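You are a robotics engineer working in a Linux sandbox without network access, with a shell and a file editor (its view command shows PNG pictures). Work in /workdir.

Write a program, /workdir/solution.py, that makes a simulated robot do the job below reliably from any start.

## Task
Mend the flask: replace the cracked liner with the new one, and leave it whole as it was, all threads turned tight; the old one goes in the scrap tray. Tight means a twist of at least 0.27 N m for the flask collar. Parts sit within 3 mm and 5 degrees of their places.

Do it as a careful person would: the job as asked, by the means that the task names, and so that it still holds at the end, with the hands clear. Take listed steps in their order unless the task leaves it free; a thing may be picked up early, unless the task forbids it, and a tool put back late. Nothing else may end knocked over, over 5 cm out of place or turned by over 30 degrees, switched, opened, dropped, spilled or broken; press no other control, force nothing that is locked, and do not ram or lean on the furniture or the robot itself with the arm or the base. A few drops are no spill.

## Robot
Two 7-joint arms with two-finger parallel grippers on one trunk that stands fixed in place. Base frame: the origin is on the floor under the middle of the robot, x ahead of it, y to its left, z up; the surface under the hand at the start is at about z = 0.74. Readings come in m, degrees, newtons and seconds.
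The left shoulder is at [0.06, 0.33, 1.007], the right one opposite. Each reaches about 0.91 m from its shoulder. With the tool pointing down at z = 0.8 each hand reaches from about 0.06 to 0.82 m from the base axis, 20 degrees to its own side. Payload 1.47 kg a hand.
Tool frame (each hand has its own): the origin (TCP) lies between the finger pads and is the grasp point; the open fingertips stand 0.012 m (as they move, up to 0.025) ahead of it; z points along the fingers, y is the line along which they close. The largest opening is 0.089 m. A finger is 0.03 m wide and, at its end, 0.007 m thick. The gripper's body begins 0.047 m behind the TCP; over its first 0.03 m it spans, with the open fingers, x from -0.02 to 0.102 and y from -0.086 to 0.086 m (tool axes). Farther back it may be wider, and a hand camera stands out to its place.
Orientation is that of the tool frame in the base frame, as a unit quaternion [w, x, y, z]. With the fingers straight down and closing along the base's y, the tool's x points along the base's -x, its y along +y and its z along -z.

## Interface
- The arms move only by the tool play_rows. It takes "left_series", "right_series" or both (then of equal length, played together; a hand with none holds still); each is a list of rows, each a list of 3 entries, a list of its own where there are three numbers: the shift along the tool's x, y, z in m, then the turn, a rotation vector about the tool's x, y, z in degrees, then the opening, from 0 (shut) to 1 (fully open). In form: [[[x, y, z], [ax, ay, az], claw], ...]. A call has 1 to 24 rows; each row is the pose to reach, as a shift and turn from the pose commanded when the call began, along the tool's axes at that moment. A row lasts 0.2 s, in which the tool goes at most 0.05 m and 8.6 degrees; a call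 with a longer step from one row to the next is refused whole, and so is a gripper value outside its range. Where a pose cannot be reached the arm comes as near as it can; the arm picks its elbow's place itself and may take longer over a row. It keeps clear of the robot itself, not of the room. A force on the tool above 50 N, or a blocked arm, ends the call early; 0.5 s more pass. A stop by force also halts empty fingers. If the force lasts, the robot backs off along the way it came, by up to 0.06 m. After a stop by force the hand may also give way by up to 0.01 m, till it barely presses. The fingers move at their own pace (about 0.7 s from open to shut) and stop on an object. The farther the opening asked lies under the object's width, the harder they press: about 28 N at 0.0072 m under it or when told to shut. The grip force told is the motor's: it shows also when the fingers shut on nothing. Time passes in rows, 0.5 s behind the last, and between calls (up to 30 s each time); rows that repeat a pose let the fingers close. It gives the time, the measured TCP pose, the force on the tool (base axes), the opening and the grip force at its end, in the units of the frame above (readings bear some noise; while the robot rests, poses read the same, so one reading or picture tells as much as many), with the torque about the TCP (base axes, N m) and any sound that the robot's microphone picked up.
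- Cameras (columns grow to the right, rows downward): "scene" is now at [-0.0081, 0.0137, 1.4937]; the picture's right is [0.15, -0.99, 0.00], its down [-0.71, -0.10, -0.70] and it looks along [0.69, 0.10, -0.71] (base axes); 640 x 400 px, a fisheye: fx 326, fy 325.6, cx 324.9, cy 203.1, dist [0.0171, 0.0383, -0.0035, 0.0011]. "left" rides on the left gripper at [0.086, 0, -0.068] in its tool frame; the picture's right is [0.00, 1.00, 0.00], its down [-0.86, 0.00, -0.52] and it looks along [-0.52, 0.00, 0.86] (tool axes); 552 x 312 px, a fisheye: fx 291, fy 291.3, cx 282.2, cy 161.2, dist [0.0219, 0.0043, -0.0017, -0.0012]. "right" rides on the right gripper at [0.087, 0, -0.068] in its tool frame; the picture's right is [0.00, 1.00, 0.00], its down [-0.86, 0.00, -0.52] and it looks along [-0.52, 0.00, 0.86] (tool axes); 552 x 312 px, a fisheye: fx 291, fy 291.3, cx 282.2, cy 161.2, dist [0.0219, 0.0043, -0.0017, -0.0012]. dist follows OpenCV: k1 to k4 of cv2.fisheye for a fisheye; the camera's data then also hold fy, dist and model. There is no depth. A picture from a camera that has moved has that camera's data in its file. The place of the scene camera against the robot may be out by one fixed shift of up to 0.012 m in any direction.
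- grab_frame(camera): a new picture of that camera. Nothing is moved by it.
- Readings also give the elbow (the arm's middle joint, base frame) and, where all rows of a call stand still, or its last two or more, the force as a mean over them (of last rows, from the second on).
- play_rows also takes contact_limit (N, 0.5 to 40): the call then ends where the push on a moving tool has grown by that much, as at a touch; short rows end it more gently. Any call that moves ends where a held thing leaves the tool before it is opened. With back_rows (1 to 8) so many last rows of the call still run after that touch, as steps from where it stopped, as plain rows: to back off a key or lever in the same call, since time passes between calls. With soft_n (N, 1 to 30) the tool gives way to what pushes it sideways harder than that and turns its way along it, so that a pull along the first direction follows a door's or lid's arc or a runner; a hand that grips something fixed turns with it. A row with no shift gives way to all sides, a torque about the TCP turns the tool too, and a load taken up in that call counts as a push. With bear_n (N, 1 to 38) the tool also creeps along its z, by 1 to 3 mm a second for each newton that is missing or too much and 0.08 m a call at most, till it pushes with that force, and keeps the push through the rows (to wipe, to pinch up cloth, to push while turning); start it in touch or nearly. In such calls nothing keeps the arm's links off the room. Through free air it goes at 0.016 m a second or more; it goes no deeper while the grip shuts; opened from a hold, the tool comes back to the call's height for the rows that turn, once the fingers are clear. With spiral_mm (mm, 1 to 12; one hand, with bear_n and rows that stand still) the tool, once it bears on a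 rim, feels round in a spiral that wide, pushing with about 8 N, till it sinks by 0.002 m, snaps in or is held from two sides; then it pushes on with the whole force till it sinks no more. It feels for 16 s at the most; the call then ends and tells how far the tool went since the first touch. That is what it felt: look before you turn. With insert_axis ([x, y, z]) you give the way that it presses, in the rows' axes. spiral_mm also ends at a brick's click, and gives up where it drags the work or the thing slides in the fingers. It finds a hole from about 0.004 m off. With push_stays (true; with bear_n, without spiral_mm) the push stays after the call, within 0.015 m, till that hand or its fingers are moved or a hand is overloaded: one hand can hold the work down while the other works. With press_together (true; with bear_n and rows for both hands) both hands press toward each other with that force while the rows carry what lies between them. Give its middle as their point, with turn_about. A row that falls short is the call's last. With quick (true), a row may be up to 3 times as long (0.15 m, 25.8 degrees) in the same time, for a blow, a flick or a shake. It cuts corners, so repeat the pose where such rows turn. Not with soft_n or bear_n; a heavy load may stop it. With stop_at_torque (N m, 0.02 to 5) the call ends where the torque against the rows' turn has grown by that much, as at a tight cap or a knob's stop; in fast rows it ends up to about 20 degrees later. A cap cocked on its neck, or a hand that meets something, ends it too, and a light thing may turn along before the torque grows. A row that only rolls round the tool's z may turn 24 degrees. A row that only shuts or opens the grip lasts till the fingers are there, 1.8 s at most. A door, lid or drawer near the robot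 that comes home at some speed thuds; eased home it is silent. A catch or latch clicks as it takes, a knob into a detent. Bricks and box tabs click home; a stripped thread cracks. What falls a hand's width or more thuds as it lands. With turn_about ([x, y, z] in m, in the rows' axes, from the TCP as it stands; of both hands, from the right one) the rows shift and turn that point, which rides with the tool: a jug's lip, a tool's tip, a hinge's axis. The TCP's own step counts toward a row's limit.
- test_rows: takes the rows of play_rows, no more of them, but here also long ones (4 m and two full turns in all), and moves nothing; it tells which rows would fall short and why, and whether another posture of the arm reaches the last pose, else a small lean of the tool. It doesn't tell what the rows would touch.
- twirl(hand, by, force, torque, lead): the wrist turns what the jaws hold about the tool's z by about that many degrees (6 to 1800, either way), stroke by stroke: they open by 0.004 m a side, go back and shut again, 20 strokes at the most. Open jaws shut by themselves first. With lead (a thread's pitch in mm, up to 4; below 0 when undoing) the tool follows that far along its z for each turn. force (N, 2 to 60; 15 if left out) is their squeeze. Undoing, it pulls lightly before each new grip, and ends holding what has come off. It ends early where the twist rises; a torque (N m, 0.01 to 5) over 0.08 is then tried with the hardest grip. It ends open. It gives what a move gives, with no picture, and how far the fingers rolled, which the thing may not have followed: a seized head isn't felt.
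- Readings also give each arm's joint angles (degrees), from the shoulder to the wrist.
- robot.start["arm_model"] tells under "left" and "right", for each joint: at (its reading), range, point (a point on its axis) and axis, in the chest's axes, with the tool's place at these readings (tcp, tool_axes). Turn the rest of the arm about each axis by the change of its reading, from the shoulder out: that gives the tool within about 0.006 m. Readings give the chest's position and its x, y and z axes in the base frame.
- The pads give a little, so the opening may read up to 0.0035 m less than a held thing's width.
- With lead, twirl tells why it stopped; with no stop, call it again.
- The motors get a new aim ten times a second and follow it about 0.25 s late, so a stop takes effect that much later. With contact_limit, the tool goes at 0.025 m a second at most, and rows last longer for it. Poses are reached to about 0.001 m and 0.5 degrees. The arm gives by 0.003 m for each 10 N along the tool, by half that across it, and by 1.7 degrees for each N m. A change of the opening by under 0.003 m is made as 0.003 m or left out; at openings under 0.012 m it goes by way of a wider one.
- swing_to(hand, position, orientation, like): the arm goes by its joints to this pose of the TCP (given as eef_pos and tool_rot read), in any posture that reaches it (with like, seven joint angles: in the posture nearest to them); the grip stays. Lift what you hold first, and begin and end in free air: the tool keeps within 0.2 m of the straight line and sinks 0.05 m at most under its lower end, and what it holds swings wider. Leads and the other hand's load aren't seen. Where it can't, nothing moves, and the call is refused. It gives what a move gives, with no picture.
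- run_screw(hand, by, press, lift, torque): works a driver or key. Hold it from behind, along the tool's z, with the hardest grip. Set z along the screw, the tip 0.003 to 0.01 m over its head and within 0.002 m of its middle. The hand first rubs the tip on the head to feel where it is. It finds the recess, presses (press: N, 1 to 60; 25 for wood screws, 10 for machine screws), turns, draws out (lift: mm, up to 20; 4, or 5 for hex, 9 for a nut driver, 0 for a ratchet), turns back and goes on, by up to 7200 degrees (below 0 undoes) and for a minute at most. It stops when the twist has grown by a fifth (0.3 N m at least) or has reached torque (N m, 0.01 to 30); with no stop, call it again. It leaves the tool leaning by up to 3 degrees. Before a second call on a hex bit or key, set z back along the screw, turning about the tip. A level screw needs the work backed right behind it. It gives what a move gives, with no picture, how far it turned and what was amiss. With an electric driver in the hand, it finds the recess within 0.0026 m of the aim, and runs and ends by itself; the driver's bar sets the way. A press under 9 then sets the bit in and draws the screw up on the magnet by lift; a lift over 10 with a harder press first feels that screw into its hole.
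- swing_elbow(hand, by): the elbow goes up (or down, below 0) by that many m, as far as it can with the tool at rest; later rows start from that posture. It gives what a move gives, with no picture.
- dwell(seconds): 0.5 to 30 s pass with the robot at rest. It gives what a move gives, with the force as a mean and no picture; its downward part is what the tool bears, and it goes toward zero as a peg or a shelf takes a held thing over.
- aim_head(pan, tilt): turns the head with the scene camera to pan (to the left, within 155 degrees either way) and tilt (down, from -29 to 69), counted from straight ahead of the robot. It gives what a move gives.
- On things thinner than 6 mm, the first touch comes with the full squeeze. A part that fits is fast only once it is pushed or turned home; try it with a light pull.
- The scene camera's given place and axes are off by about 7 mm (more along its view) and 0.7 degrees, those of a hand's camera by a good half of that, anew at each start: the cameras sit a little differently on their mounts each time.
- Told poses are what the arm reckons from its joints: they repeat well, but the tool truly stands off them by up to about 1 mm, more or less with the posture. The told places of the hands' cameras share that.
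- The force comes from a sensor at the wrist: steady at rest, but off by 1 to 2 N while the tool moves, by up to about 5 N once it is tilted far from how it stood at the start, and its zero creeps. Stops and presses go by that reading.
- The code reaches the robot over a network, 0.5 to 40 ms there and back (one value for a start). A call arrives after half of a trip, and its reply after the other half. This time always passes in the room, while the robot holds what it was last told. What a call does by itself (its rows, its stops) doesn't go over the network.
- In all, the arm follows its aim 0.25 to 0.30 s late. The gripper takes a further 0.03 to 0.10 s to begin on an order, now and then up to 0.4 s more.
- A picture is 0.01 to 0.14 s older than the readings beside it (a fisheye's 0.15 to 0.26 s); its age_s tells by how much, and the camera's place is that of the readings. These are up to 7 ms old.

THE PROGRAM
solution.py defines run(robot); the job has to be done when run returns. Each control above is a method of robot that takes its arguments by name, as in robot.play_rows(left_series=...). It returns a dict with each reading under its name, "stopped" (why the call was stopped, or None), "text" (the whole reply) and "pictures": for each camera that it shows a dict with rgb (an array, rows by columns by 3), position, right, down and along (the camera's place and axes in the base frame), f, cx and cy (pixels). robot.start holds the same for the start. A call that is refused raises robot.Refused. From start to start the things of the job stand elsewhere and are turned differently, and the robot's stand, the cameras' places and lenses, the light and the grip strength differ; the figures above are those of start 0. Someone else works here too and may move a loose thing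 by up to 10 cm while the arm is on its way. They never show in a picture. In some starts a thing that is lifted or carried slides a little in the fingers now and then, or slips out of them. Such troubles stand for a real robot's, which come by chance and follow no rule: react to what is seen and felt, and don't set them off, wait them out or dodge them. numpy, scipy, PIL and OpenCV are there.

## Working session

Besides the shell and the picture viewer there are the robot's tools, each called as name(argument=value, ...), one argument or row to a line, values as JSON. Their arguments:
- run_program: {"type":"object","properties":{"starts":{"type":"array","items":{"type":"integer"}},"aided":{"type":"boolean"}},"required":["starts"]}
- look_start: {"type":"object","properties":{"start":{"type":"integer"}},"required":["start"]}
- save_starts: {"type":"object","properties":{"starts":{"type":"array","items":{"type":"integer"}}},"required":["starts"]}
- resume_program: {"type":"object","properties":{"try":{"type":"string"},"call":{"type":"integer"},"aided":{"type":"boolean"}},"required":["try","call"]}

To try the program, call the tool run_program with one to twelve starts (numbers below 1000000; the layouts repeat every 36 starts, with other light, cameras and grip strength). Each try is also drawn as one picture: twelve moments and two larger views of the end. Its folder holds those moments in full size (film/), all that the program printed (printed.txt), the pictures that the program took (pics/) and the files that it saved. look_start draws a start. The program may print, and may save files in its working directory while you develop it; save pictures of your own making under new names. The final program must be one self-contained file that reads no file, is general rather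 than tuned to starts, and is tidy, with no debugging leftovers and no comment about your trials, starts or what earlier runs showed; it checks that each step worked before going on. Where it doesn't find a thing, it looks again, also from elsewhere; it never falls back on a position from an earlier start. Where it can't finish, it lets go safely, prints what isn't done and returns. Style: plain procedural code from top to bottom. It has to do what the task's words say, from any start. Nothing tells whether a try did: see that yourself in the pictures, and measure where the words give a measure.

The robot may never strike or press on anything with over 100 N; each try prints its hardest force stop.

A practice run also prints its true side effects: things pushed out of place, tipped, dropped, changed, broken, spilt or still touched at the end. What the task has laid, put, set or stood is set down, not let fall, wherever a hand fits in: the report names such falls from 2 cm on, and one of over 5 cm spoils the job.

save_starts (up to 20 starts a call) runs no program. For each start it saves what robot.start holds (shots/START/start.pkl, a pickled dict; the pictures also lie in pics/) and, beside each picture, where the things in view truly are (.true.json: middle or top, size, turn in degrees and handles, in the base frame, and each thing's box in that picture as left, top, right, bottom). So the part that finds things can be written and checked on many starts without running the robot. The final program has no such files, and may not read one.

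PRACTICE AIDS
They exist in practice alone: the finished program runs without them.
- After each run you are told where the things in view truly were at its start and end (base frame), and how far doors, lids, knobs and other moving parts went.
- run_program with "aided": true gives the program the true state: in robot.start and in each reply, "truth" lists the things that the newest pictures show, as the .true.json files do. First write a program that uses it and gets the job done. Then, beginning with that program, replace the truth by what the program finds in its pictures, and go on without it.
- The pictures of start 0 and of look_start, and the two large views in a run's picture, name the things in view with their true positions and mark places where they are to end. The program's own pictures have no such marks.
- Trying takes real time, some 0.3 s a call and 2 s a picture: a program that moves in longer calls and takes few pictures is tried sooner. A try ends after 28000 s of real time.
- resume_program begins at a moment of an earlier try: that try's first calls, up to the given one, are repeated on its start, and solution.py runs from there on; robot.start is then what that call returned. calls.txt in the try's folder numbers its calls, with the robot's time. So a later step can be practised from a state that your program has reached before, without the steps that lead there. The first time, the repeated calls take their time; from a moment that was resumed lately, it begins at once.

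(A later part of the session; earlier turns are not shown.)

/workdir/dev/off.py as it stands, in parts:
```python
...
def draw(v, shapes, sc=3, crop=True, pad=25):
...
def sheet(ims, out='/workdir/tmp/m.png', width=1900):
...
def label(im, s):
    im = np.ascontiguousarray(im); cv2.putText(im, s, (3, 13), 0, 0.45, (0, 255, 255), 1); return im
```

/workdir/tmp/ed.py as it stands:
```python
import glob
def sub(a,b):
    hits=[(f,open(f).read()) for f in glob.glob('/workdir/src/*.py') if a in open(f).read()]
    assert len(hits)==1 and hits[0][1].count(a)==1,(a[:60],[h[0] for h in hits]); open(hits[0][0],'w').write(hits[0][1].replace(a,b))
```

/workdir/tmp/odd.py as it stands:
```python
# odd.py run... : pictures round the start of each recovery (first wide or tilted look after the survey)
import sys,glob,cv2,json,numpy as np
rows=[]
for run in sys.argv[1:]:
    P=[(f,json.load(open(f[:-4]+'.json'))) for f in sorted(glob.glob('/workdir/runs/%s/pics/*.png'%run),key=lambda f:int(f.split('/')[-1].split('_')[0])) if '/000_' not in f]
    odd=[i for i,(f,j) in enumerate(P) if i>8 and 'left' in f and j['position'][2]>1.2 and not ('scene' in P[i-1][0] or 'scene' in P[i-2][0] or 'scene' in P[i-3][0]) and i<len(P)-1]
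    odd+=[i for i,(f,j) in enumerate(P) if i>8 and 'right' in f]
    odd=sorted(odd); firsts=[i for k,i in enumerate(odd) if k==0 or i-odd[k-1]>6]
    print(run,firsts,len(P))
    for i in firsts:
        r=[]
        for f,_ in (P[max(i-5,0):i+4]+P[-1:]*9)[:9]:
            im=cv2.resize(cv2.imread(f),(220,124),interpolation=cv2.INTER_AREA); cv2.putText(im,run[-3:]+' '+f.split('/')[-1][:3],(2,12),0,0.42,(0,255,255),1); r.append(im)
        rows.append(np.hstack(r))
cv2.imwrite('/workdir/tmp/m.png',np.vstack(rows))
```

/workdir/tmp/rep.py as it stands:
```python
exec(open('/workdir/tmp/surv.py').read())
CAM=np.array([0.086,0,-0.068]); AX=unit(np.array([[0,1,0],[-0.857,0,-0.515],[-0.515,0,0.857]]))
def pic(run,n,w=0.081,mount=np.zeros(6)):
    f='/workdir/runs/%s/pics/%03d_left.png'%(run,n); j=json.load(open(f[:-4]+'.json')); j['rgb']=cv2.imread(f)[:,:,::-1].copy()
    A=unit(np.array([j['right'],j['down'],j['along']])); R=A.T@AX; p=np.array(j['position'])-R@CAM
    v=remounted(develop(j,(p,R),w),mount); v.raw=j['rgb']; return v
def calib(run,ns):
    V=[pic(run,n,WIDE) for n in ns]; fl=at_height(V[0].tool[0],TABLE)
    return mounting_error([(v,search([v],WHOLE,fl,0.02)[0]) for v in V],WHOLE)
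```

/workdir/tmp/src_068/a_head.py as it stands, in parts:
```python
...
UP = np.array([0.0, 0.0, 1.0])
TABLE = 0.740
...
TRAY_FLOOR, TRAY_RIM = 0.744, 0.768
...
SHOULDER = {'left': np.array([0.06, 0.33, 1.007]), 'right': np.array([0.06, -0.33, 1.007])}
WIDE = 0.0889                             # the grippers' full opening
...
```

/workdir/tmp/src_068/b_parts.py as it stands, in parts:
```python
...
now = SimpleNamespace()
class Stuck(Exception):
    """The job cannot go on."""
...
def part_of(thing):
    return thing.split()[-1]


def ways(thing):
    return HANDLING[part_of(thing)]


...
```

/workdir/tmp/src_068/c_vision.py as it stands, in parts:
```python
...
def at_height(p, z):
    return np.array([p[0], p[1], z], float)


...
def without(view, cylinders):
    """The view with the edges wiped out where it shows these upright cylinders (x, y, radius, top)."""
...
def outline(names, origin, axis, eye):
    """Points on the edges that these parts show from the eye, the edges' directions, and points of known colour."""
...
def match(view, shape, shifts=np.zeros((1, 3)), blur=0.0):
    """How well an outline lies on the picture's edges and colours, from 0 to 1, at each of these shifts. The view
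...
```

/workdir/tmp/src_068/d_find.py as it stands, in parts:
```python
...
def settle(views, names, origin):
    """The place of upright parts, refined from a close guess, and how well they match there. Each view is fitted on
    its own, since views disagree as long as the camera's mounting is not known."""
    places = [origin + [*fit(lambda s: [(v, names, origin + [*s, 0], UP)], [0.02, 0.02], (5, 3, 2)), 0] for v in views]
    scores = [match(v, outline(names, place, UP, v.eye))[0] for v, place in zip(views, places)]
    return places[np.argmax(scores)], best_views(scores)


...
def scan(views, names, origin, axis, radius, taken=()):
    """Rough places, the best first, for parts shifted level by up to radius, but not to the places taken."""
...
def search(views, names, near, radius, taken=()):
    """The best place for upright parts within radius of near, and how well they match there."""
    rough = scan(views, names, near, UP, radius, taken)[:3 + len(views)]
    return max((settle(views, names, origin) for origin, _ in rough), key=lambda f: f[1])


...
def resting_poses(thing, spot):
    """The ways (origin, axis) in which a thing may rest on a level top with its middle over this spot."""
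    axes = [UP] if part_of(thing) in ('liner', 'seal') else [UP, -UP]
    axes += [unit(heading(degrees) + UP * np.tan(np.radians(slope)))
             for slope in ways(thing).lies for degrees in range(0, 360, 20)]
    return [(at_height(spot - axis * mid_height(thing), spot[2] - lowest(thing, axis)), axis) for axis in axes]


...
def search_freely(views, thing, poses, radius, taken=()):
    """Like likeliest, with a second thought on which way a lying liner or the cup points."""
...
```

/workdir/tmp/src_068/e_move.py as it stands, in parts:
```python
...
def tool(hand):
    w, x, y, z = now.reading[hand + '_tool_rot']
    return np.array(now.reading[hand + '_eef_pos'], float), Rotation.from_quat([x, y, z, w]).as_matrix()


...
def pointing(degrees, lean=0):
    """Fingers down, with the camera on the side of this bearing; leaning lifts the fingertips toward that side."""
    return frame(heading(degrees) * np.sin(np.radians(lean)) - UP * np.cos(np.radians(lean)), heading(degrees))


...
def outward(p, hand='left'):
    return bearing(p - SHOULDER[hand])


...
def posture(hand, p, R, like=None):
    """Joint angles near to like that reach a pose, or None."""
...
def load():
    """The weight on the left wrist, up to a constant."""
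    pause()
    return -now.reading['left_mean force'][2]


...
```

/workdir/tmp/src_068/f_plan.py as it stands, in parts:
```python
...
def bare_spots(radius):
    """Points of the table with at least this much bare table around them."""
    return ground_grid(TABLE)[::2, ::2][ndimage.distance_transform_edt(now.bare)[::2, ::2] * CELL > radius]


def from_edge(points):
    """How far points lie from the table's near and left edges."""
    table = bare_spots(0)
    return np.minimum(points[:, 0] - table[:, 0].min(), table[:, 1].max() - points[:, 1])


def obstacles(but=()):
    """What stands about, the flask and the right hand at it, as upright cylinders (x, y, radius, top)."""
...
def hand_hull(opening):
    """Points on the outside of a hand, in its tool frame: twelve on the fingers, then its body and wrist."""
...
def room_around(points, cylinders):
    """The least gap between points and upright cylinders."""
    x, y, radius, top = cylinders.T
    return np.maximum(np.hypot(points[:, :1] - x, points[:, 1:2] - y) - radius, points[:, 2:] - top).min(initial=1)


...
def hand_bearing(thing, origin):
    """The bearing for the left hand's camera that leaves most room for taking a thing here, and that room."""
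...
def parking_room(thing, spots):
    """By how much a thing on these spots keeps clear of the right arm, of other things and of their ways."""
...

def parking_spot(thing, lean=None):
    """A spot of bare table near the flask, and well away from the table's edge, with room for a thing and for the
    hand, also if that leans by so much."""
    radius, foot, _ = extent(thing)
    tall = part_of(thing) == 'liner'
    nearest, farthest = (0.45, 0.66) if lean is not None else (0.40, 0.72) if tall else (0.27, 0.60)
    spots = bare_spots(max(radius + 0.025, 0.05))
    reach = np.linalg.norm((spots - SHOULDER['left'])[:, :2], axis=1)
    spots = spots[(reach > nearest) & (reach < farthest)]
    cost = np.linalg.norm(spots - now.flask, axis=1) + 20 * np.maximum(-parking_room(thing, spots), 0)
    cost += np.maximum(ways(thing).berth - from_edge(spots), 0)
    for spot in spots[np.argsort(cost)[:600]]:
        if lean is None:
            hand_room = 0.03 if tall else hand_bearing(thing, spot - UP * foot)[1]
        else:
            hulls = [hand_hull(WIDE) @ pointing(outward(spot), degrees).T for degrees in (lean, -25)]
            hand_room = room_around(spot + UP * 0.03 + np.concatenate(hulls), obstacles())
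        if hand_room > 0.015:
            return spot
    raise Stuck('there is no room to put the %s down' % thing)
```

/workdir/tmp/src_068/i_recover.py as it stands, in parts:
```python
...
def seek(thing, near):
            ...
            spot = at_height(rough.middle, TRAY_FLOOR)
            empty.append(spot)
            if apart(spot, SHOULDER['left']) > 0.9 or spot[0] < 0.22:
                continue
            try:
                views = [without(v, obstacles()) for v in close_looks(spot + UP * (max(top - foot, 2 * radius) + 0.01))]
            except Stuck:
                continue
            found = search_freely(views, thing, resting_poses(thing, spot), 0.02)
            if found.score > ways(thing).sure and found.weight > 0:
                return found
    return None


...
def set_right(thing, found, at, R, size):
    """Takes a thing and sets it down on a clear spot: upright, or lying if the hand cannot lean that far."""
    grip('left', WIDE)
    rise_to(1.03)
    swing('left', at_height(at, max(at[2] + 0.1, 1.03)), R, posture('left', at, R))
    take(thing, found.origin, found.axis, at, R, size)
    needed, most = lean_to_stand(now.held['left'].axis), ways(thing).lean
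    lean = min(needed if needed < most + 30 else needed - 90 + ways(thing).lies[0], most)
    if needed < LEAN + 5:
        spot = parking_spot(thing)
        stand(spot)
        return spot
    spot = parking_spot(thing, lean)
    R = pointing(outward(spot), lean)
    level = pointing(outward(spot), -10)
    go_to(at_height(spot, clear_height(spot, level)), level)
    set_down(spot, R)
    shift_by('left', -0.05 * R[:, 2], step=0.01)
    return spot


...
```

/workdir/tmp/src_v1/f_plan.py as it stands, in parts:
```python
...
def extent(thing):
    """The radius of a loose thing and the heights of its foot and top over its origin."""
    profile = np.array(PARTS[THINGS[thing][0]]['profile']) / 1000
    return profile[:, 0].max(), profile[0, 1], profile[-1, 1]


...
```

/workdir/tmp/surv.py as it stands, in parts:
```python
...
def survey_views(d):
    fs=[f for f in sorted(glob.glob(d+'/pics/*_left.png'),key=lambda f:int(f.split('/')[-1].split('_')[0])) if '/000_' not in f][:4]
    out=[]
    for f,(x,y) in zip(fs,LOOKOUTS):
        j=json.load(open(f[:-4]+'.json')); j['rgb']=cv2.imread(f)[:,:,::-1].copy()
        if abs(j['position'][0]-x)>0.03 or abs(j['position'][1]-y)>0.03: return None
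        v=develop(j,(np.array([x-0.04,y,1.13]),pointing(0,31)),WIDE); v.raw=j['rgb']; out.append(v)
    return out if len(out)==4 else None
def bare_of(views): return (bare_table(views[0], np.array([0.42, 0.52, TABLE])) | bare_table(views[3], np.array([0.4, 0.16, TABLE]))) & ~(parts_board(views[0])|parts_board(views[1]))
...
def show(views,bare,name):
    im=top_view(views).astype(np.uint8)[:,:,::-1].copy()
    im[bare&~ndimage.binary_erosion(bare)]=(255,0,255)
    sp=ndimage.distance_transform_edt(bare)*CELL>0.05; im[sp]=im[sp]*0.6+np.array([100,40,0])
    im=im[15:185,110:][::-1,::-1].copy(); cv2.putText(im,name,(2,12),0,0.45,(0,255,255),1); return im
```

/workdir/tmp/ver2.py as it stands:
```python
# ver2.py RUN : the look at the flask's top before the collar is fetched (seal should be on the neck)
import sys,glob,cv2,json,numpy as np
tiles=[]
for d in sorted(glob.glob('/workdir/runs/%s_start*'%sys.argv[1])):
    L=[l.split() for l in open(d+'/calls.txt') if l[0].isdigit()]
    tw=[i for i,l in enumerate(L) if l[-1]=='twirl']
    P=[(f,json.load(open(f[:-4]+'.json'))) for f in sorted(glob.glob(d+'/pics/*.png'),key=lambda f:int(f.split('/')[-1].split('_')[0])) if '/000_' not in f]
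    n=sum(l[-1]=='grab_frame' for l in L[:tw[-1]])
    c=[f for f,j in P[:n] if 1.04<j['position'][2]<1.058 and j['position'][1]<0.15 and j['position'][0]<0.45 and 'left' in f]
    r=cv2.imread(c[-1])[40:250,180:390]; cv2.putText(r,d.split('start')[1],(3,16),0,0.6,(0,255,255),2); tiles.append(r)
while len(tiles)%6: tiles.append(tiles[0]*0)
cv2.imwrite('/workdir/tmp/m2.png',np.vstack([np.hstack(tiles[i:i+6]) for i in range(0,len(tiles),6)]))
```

View /workdir/tmp/m3.png

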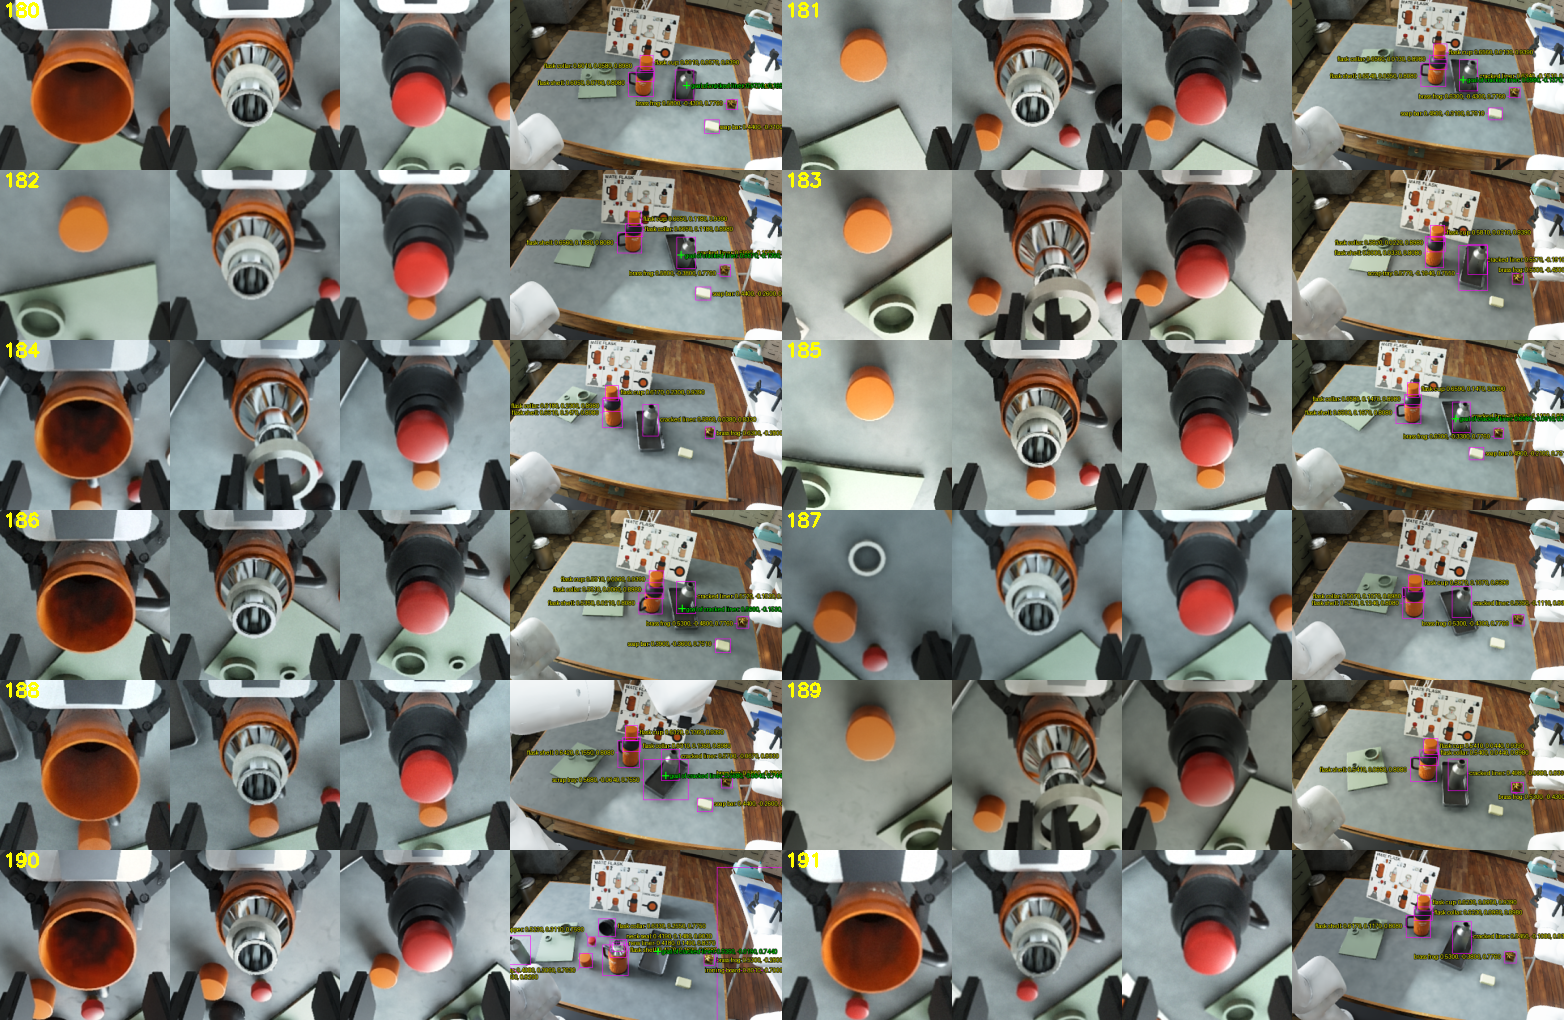

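View /workdir/tmp/m.png

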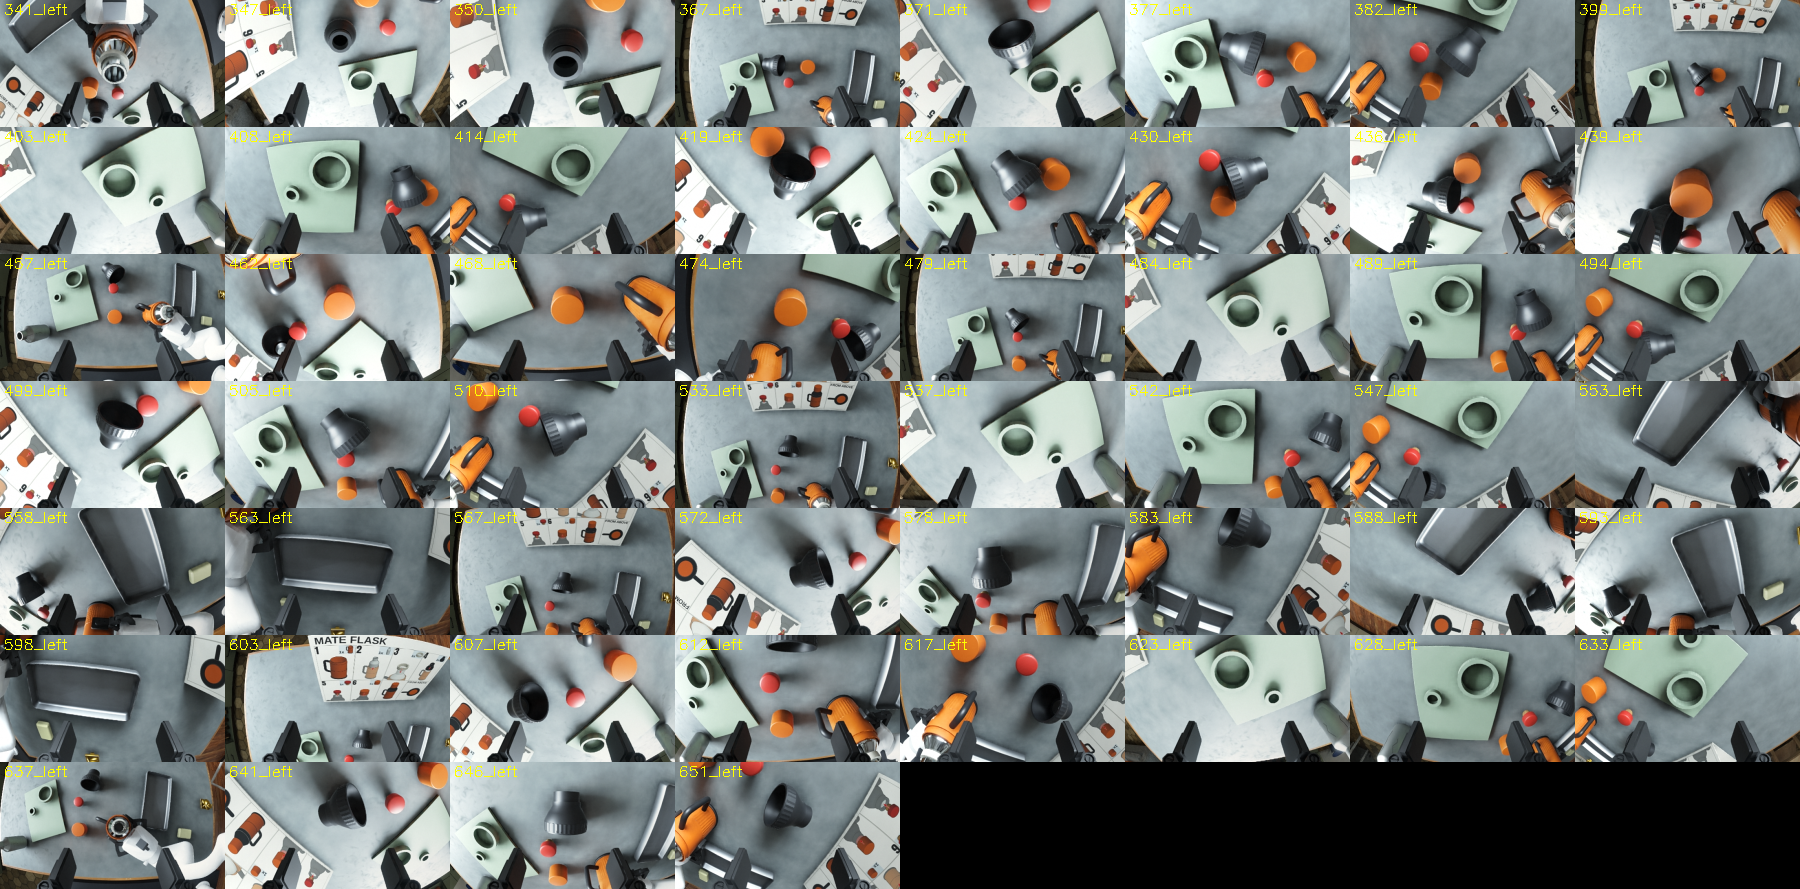

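```bash
cd /workdir; tail -22 runs/068_start190/calls.txt | awk '{printf "%s:%s:%s ", $1,$2,substr($4,1,5)}'; echo; tail -5 runs/068_start188/calls.txt; cat > tmp/t17.py <<'EOF'
exec(open('/workdir/tmp/rep.py').read())
exec(open('/workdir/src/f_plan.py').read())
run='068_start190'
sv=survey_views('/workdir/runs/'+run); now.bare=bare_of(sv)
now.flask=np.array([0.418,0.149,TABLE]); now.side=outward(now.flask,'right')+180; now.handle=67; now.home=np.array([0.614,0.137,TABLE])
now.stack=['shell','new liner','seal']
def pl(t,x,y): return np.array([x,y,TABLE-extent(t)[1]])
now.places={'stopper':pl('stopper',.523,.311),'cup':pl('cup',.408,.306),'old liner':pl('liner',.342,.633)}
now.reading={'right_eef_pos':[0.418,0.149,0.82],'right_tool_rot':[1,0,0,0],'left_joint angles':[0]*7}; now.held={'left':None}
if __name__=='__main__':
  for lean in (20,35,45,53):
    spots=bare_spots(0.066); reach=np.linalg.norm((spots-SHOULDER['left'])[:,:2],axis=1); spots=spots[(reach>.45)&(reach<.66)]
    room=np.array([room_around(s+UP*0.03+np.concatenate([hand_hull(WIDE)@pointing(outward(s),d).T for d in (lean,-25)]),obstacles()) for s in spots])
    try: r=parking_spot('collar',lean)
    except Stuck as e: r=e
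    print(lean,len(spots),(room>0.015).sum(),room.max().round(4),spots[room.argmax()],r)
  ns=sorted(int(f.split('/')[-1][:3]) for f in glob.glob('/workdir/runs/%s/pics/*_left.png'%run))[5:11]
  m=calib(run,ns)[0]; ims=[cv2.resize(show(sv,now.bare,'190'),None,fx=2,fy=2)]
  for ns in ((371,377,382),(419,424,430),(499,505,510),(572,578,583),(607,612,617),(641,646,651)):
    out=[]
    for c in (2/3,0.4):
        V=[without(pic(run,n,WIDE,m),obstacles(['cup'])) for n in ns]
        for v in V: v.coloured=c
        f=search_freely(V,'collar',resting_poses('collar',at_height(V[1].tool[0]+V[1].tool[1][:,2]*0.12,TRAY_FLOOR)),0.02)
        out.append((f.middle.round(3),f.axis.round(2),round(float(f.score),2),round(float(f.weight))))
    print(ns,out)
    ims+=[label(draw(v,[outline(['collar'],f.origin,f.axis,v.eye)],2),str(n)) for v,n in zip(V,ns)]
  sheet(ims)
EOF
python3 tmp/t17.py
```

```text
599:1146.3:play_ 600:1147.5:play_ 601:1150.5:swing 602:1151.3:play_ 603:1153.4:play_ 604:1156.6:play_ 605:1158.1:play_ 606:1159.8:play_ 607:1160.8:play_ 608:1162.0:play_ 609:1163.4:play_ 610:1164.1:play_ 611:1168.1:play_ 612:1169.1:play_ 613:1172.8:play_ 614:1175.4:swing 615:1176.2:play_ 616:1177.1:play_ 617:1179.3:play_ 618:1180.8:play_ 619:1182.4:play_ 620:1184.5:swing 
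488 872.2 s grab_frame
489 873.5 s play_rows
490 875.2 s swing_to
491 876.2 s dwell
492 876.3 s grab_frame
20 520 217 0.0741 [0.66  0.352 0.74 ] [0.62  0.256 0.74 ]
35 520 29 0.0495 [0.66  0.352 0.74 ] [0.628 0.328 0.74 ]
45 520 9 0.0287 [0.66  0.352 0.74 ] [0.644 0.336 0.74 ]
53 520 0 0.0143 [0.644 0.344 0.74 ] there is no room to put the collar down
(371, 377, 382) [(array([0.596, 0.374, 0.774]), array([ 0.12,  0.94, -0.31]), 0.68, 171), (array([0.596, 0.374, 0.774]), array([ 0.12,  0.94, -0.31]), 0.68, 185)]
(419, 424, 430) [(array([0.595, 0.322, 0.773]), array([ 0.7 ,  0.64, -0.32]), 0.58, 113), (array([0.595, 0.322, 0.773]), array([ 0.7 ,  0.64, -0.32]), 0.58, 123)]
(499, 505, 510) [(array([0.595, 0.322, 0.774]), array([ 0.7 ,  0.64, -0.32]), 0.63, 120), (array([0.595, 0.322, 0.774]), array([ 0.7 ,  0.64, -0.32]), 0.63, 129)]
(572, 578, 583) [(array([0.613, 0.23 , 0.776]), array([-0.15, -0.93, -0.32]), 0.32, -7), (array([0.613, 0.23 , 0.776]), array([-0.15, -0.93, -0.32]), 0.32, -7)]
(607, 612, 617) [(array([0.561, 0.27 , 0.78 ]), array([ 0.01, -0.05, -1.  ]), 0.2, -61), (array([0.561, 0.27 , 0.78 ]), array([ 0.01, -0.05, -1.  ]), 0.24, -49)]
(641, 646, 651) [(array([0.619, 0.258, 0.773]), array([ 0.94, -0.17, -0.3 ]), 0.62, 154), (array([0.619, 0.258, 0.773]), array([ 0.94, -0.17, -0.3 ]), 0.62, 154)]
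```

View /workdir/tmp/m.png

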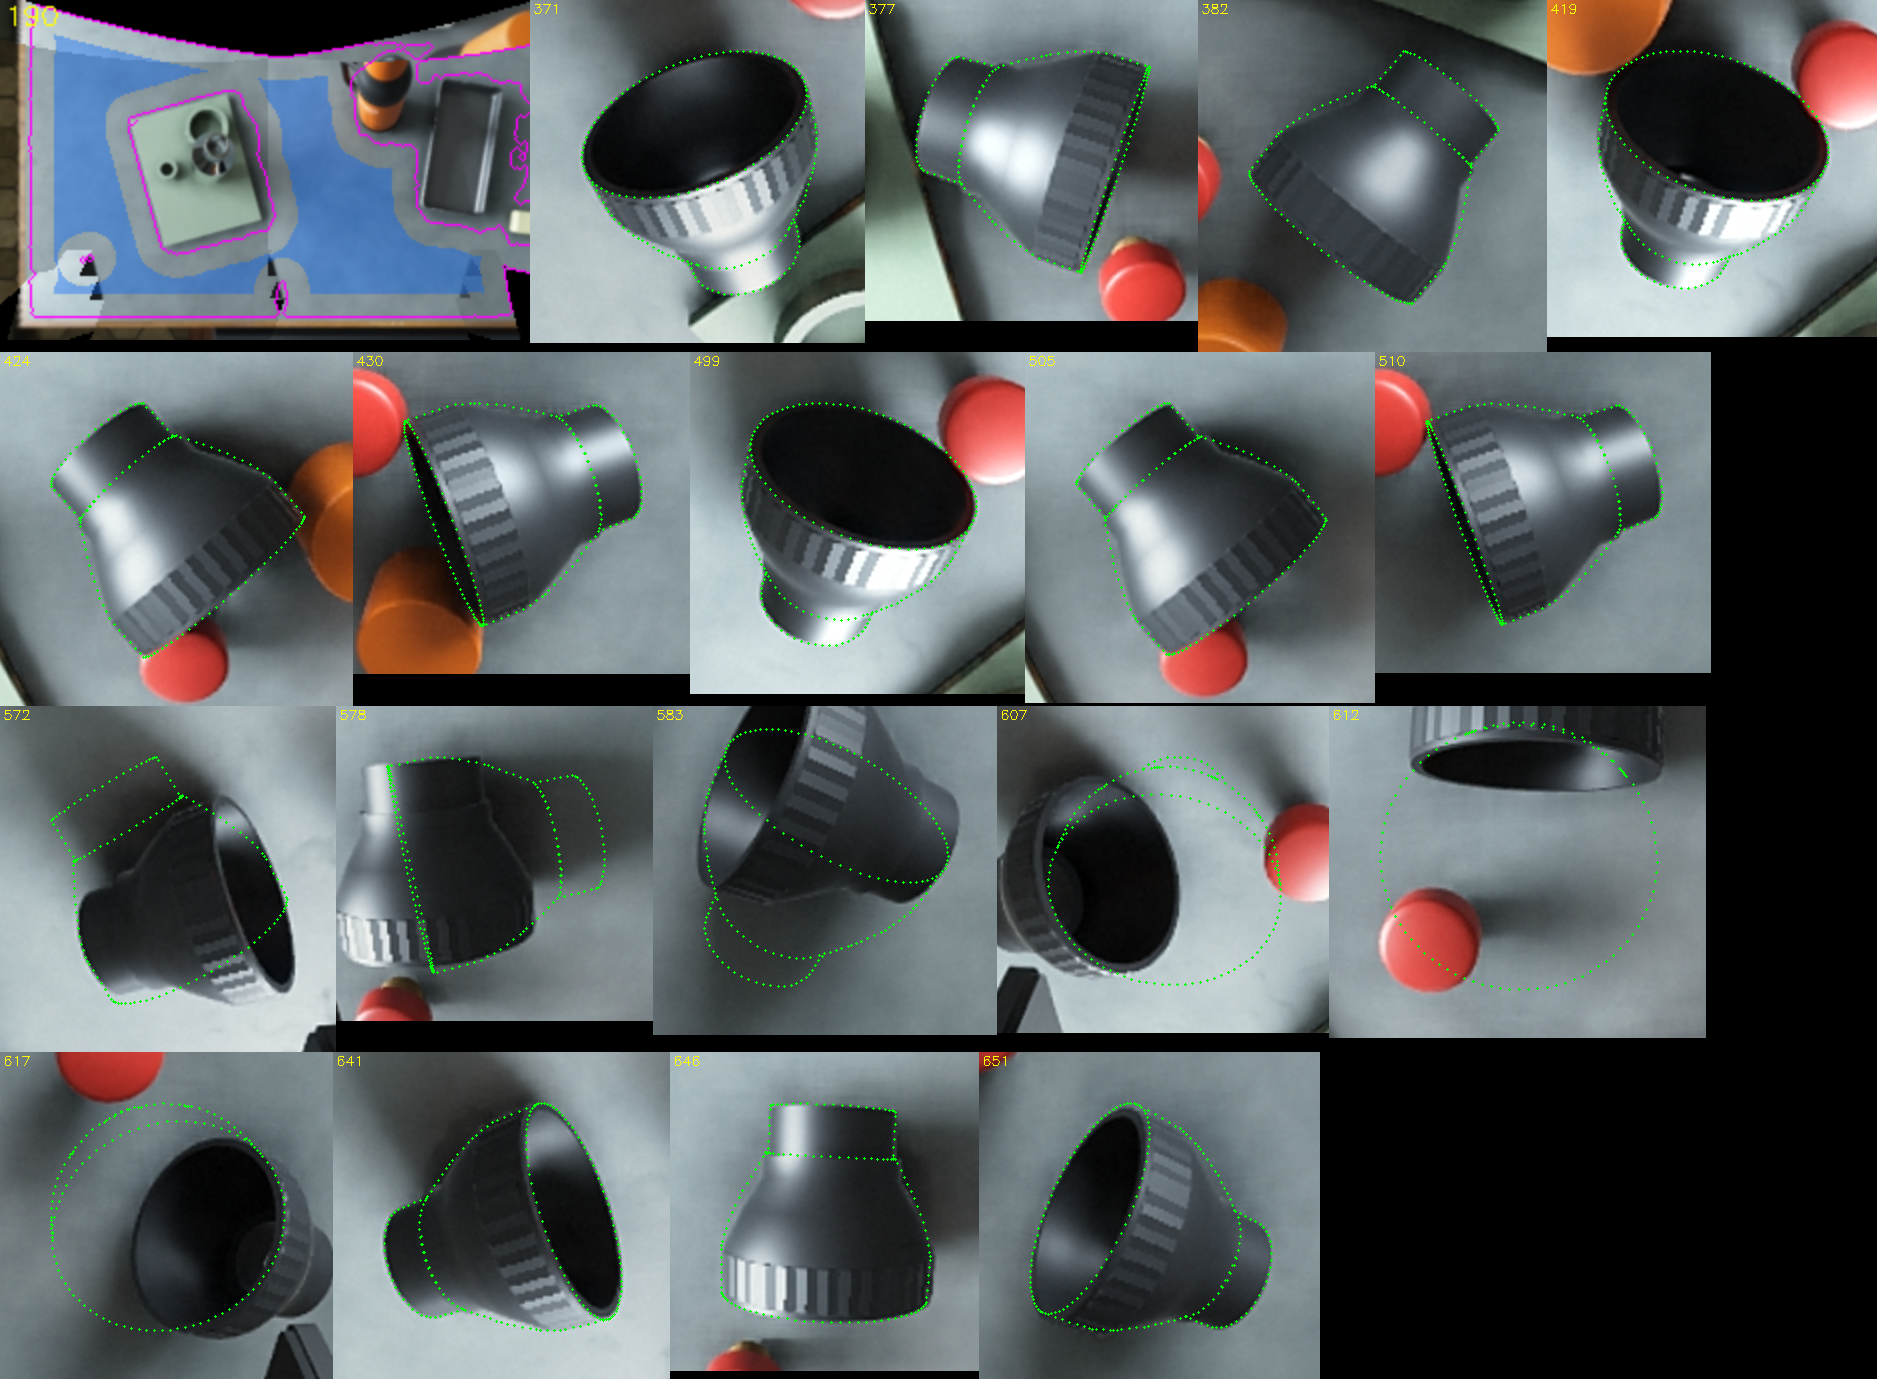

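```bash
cd /workdir; cat > /tmp/e.py <<'EOF'
exec(open('/workdir/tmp/ed.py').read())
s=open('/workdir/src/f_plan.py').read()
i=s.index('def parking_spot(thing, lean=None):')
s=s[:i]+'''def parking_spots(thing, nearest, farthest):
    """Spots of bare table for a thing, so far from the left shoulder. The first are those that leave most room, lie
    near the flask and are well away from the table's edge."""
    spots = bare_spots(max(extent(thing)[0] + 0.025, 0.05))
    reach = np.linalg.norm((spots - SHOULDER['left'])[:, :2], axis=1)
    spots = spots[(reach > nearest) & (reach < farthest)]
    cost = np.linalg.norm(spots - now.flask, axis=1) + 20 * np.maximum(-parking_room(thing, spots), 0)
    cost += np.maximum(ways(thing).berth - from_edge(spots), 0)
    return spots[np.argsort(cost)[:600]]


def parking_spot(thing):
    """A spot with room for a thing and for the hand that stands it there."""
    tall = part_of(thing) == 'liner'
    for spot in parking_spots(thing, 0.40, 0.72) if tall else parking_spots(thing, 0.27, 0.60):
        if tall or hand_bearing(thing, spot - UP * extent(thing)[1])[1] > 0.015:
            return spot
    raise Stuck('there is no room to put the %s down' % thing)


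def righting_spot(thing, lean):
    """A spot for a thing, and a bearing from which the hand has the room and the reach to lean so far there."""
    spots, cylinders, hull = parking_spots(thing, 0.45, 0.66), obstacles(), hand_hull(WIDE)
    for veer in (0, -20, 20, -40, 40):
        for spot in spots:
            at, degrees = spot + UP * 0.03, outward(spot) + veer
            room = min(room_around(at + hull @ pointing(degrees, a).T, cylinders) for a in (lean, -25))
            if room > 0.015 and (not veer or posture('left', at, pointing(degrees, lean)) is not None):
                return spot, degrees
    raise Stuck('there is no room to stand the %s up' % thing)
'''
open('/workdir/src/f_plan.py','w').write(s)
sub('''    spot = parking_spot(thing, lean)
    R = pointing(outward(spot), lean)
    level = pointing(outward(spot), -10)
''','''    spot, degrees = righting_spot(thing, lean)
    R, level = pointing(degrees, lean), pointing(degrees, -10)
''')
sub('''            found = search_freely(views, thing, resting_poses(thing, spot), 0.02)
            if found.score > ways(thing).sure and found.weight > 0:
                return found
''','''            for spread in (0.02, 0.05):
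                found = search_freely(views, thing, resting_poses(thing, spot), spread)
                if found.score > ways(thing).sure and found.weight > 0:
                    return found
''')
EOF
tail -c 300 src/f_plan.py; python3 /tmp/e.py; cat src/[a-z]_*.py > tmp/cand.py; awk 'length>120' tmp/cand.py; grep -n -B3 -A3 "the survey" tmp/cand.py
cat > tmp/t18.py <<'EOF'
__name__='x'
exec(open('/workdir/tmp/t17.py').read())
import time
now.robot=SimpleNamespace(start=pickle.load(open(sorted(glob.glob('/workdir/shots/*/start.pkl'))[0],'rb')))
for t,lean in (('collar',35),('collar',53),('cup',42),('stopper',52),('old liner',65),('new liner',65)):
    keep=now.places.pop(t,None); t0=time.time()
    try:
        s,d=righting_spot(t,lean); print(t,lean,s,round(d-outward(s)),posture('left',s+UP*0.03,pointing(d,lean)),round(time.time()-t0,1))
    except Stuck as e: print(t,lean,e,round(time.time()-t0,1))
    if keep is not None: now.places[t]=keep
ns=sorted(int(f.split('/')[-1][:3]) for f in glob.glob('/workdir/runs/%s/pics/*_left.png'%run))[5:11]
m=calib(run,ns)[0]
for ns in ((537,542,547),(553,558,563),(572,578,583),(607,612,617)):
    V=[without(pic(run,n,WIDE,m),obstacles()) for n in ns]; p,R=V[1].tool; spot=p+R[:,2]*(p[2]-0.786)/-R[2,2]; out=[]
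    for r in (0.02,0.05):
        t0=time.time(); f=search_freely(V,'collar',resting_poses('collar',at_height(spot,TRAY_FLOOR)),r)
        out.append((f.middle.round(3),round(float(f.score),2),round(float(f.weight)),round(time.time()-t0)))
    print(ns,spot.round(3),out)
EOF
python3 tmp/t18.py
```

```text
  hulls = [hand_hull(WIDE) @ pointing(outward(spot), degrees).T for degrees in (lean, -25)]
            hand_room = room_around(spot + UP * 0.03 + np.concatenate(hulls), obstacles())
        if hand_room > 0.015:
            return spot
    raise Stuck('there is no room to put the %s down' % thing)
917-    raise Stuck('there is no room to stand the %s up' % thing)
918-
919-
920:# ---------------------------------------------------------------- the survey
921-
922-def fold_away(hand):
923-    """Swings an arm aside. The right one turns its wrist over only there, far from the things on the table."""
collar 35 [0.628 0.328 0.74 ] 0 [  0.1414  29.996    0.0318 133.3706  -0.061  -18.3658  -0.0021] 0.0
collar 53 [0.628 0.304 0.74 ] -20 [-28.1479  43.4976  18.2975 132.9619 -30.9037 -41.8294 -10.212 ] 0.2
cup 42 [0.62  0.344 0.74 ] 0 [ -1.4813  32.5039   0.016  137.3034  -0.0644 -31.8065   0.0003] 0.0
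stopper 52 [0.628 0.352 0.74 ] 0 [ -2.2592  39.7319   0.0072 136.5509  -0.0607 -48.2819  -0.0042] 0.1
old liner 65 [0.396 0.648 0.74 ] 0 [-43.4483  50.5583   0.002  150.8207  -0.0447 -86.3779  -0.0211] 0.1
new liner 65 [0.26  0.776 0.74 ] 0 [-65.8464  49.8734  -0.0007 146.9204  -0.0242 -81.7927  -0.0089] 0.1
(537, 542, 547) [0.567 0.454 0.786] [(array([0.588, 0.47 , 0.777]), 0.38, -18, 6), (array([0.588, 0.47 , 0.777]), 0.38, -18, 13)]
(553, 558, 563) [0.557 0.01  0.786] [(array([ 0.594, -0.009,  0.78 ]), 0.25, -47, 7), (array([ 0.614, -0.013,  0.779]), 0.23, -66, 13)]
(572, 578, 583) [0.626 0.204 0.786] [(array([0.613, 0.229, 0.776]), 0.33, -6, 6), (array([0.619, 0.257, 0.774]), 0.61, 136, 13)]
(607, 612, 617) [0.518 0.273 0.786] [(array([0.561, 0.27 , 0.78 ]), 0.2, -62, 7), (array([0.57 , 0.261, 0.775]), 0.35, -30, 14)]
```

```bash
cd /workdir; python3 tmp/ver2.py 068 2>&1 | tail -1; python3 tmp/odd.py 068_start181 068_start182 068_start183 068_start186 068_start189
```

```text
IndexError: list index out of range
068_start181 [43] 65
068_start182 [30, 54, 67] 106
068_start183 [19, 48] 82
068_start186 [24] 60
068_start189 [34] 64
```

View /workdir/tmp/m.png

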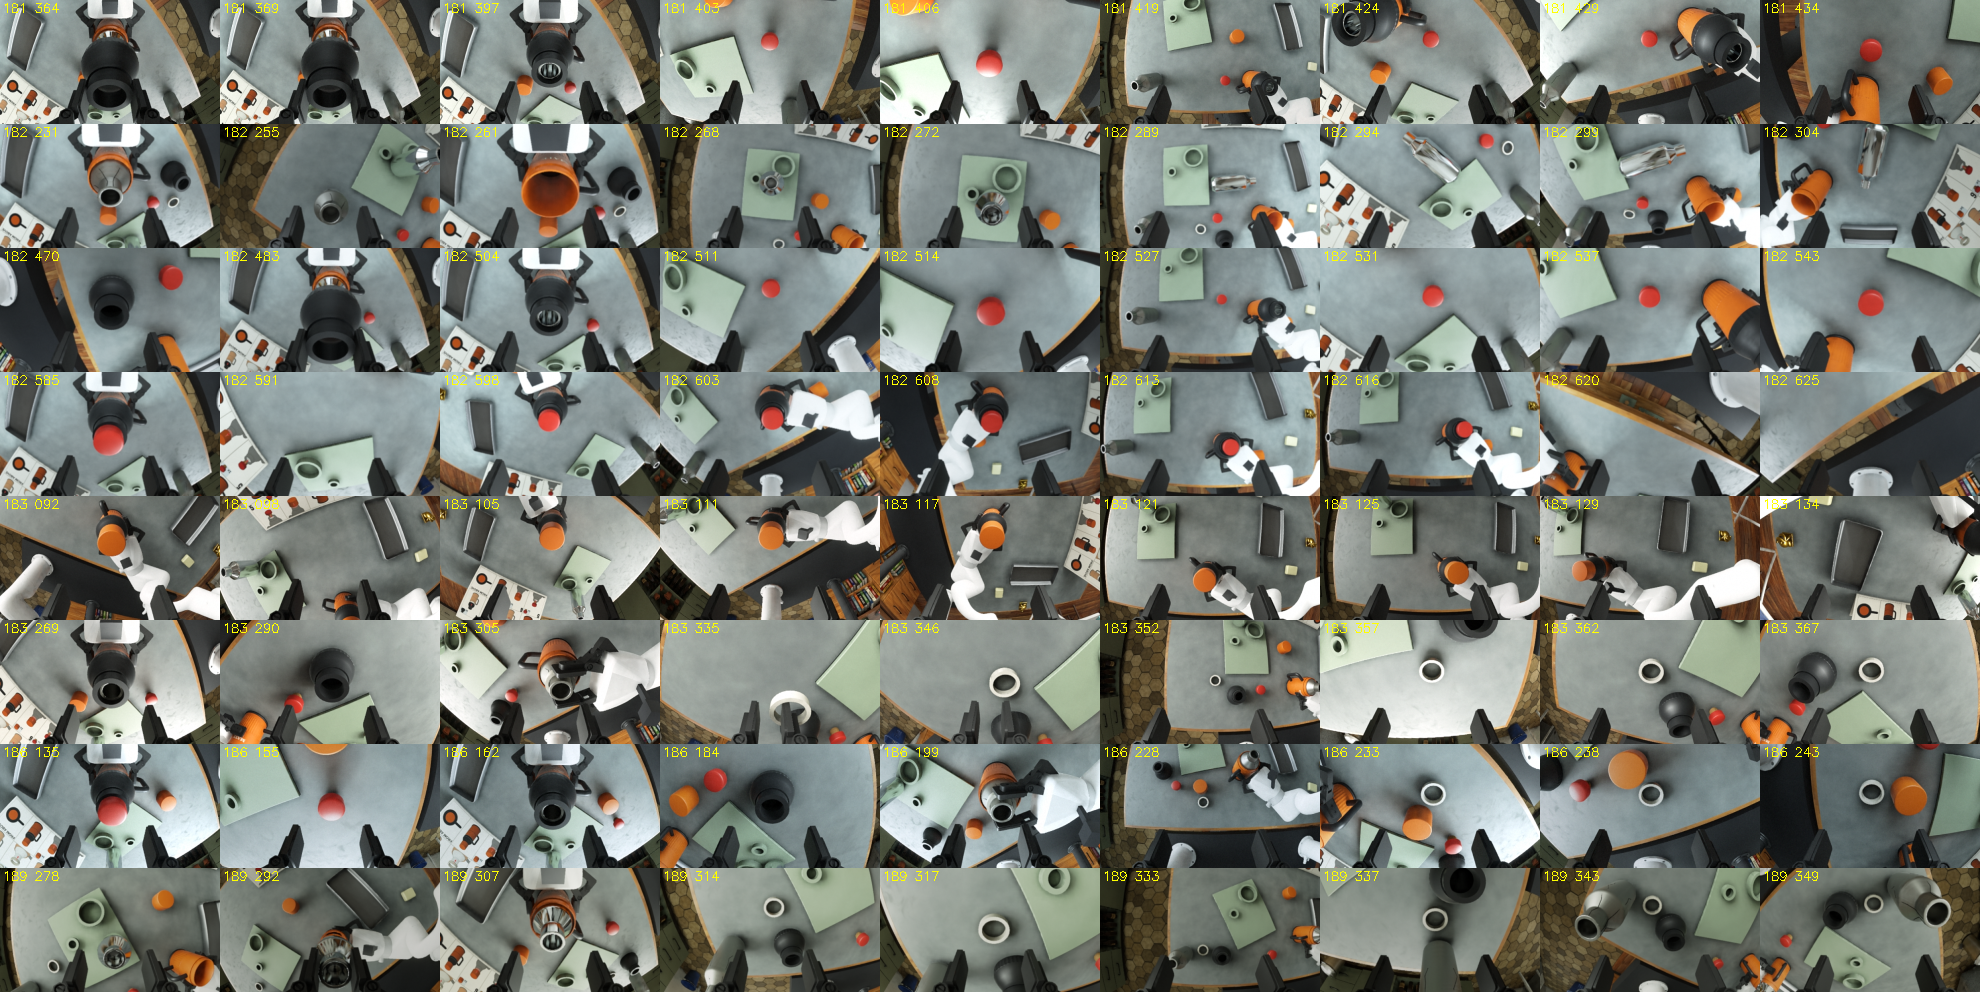

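```bash
cd /workdir; cat > tmp/t19.py <<'EOF'
exec(open('/workdir/tmp/surv.py').read())
ims=[]
for d,fl,L in (('068_start183',(0.581,0.026),(0.687,0.377)),('062_start208',(0.552,0.024),(0.668,0.34))):
    v=survey_views('/workdir/runs/'+d); fl=np.array([*fl,TABLE]); L=np.array([*L,TABLE+0.001])
    rough=scan(v,['liner'],np.array([0.64,0.38,TABLE+0.001]),UP,0.28,[fl])
    for o,s in rough[:7]:
        p,q=settle(v,['liner'],o); print(d[-3:],o[:2].round(3),round(float(s),2),p[:2].round(3),round(float(q),2))
    print('true',settle(v,['liner'],L),[round(float(match(w,outline(['liner'],L,UP,w.eye))[0]),2) for w in v])
    p=search(v,['liner'],np.array([0.64,0.38,TABLE+0.001]),0.28,[fl])[0]
    ims+=[cv2.resize(draw(w,[outline(['liner'],p,UP,w.eye),outline(['liner'],L,UP,w.eye)],2,False),(470,266),interpolation=cv2.INTER_AREA) for w in v]
sheet(ims)
EOF
python3 tmp/t19.py; sed -i 's/    n=sum(l\[-1\]==.grab_frame. for l in L\[:tw\[-1\]\])/    if len(tw)<3: continue\n&/' tmp/ver2.py; python3 tmp/ver2.py 068
```

```text
183 [0.685 0.38 ] 0.37 [0.686 0.38 ] 0.6
183 [0.64  0.299] 0.36 [0.639 0.301] 0.42
183 [0.565 0.075] 0.26 [0.561 0.081] 0.35
183 [0.582 0.078] 0.24 [0.579 0.073] 0.36
183 [0.572 0.263] 0.23 [0.571 0.263] 0.25
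183 [0.585 0.276] 0.23 [0.584 0.273] 0.25
183 [0.588 0.266] 0.21 [0.588 0.265] 0.26
true (array([0.6859, 0.3797, 0.741 ]), np.float64(0.6019881838913452)) [0.25, 0.2, 0.45, 0.27]
208 [0.569 0.072] 0.36 [0.568 0.065] 0.47
208 [0.672 0.348] 0.33 [0.671 0.35 ] 0.45
208 [0.88  0.338] 0.28 [0.879 0.337] 0.35
208 [0.608 0.296] 0.25 [0.614 0.294] 0.38
208 [0.819 0.159] 0.25 [0.818 0.161] 0.26
208 [0.621 0.299] 0.24 [0.621 0.3  ] 0.34
208 [0.819 0.224] 0.22 [0.823 0.226] 0.26
true (array([0.6707, 0.3476, 0.741 ]), np.float64(0.43073193007629296)) [0.08, 0.06, 0.05, 0.02]
```

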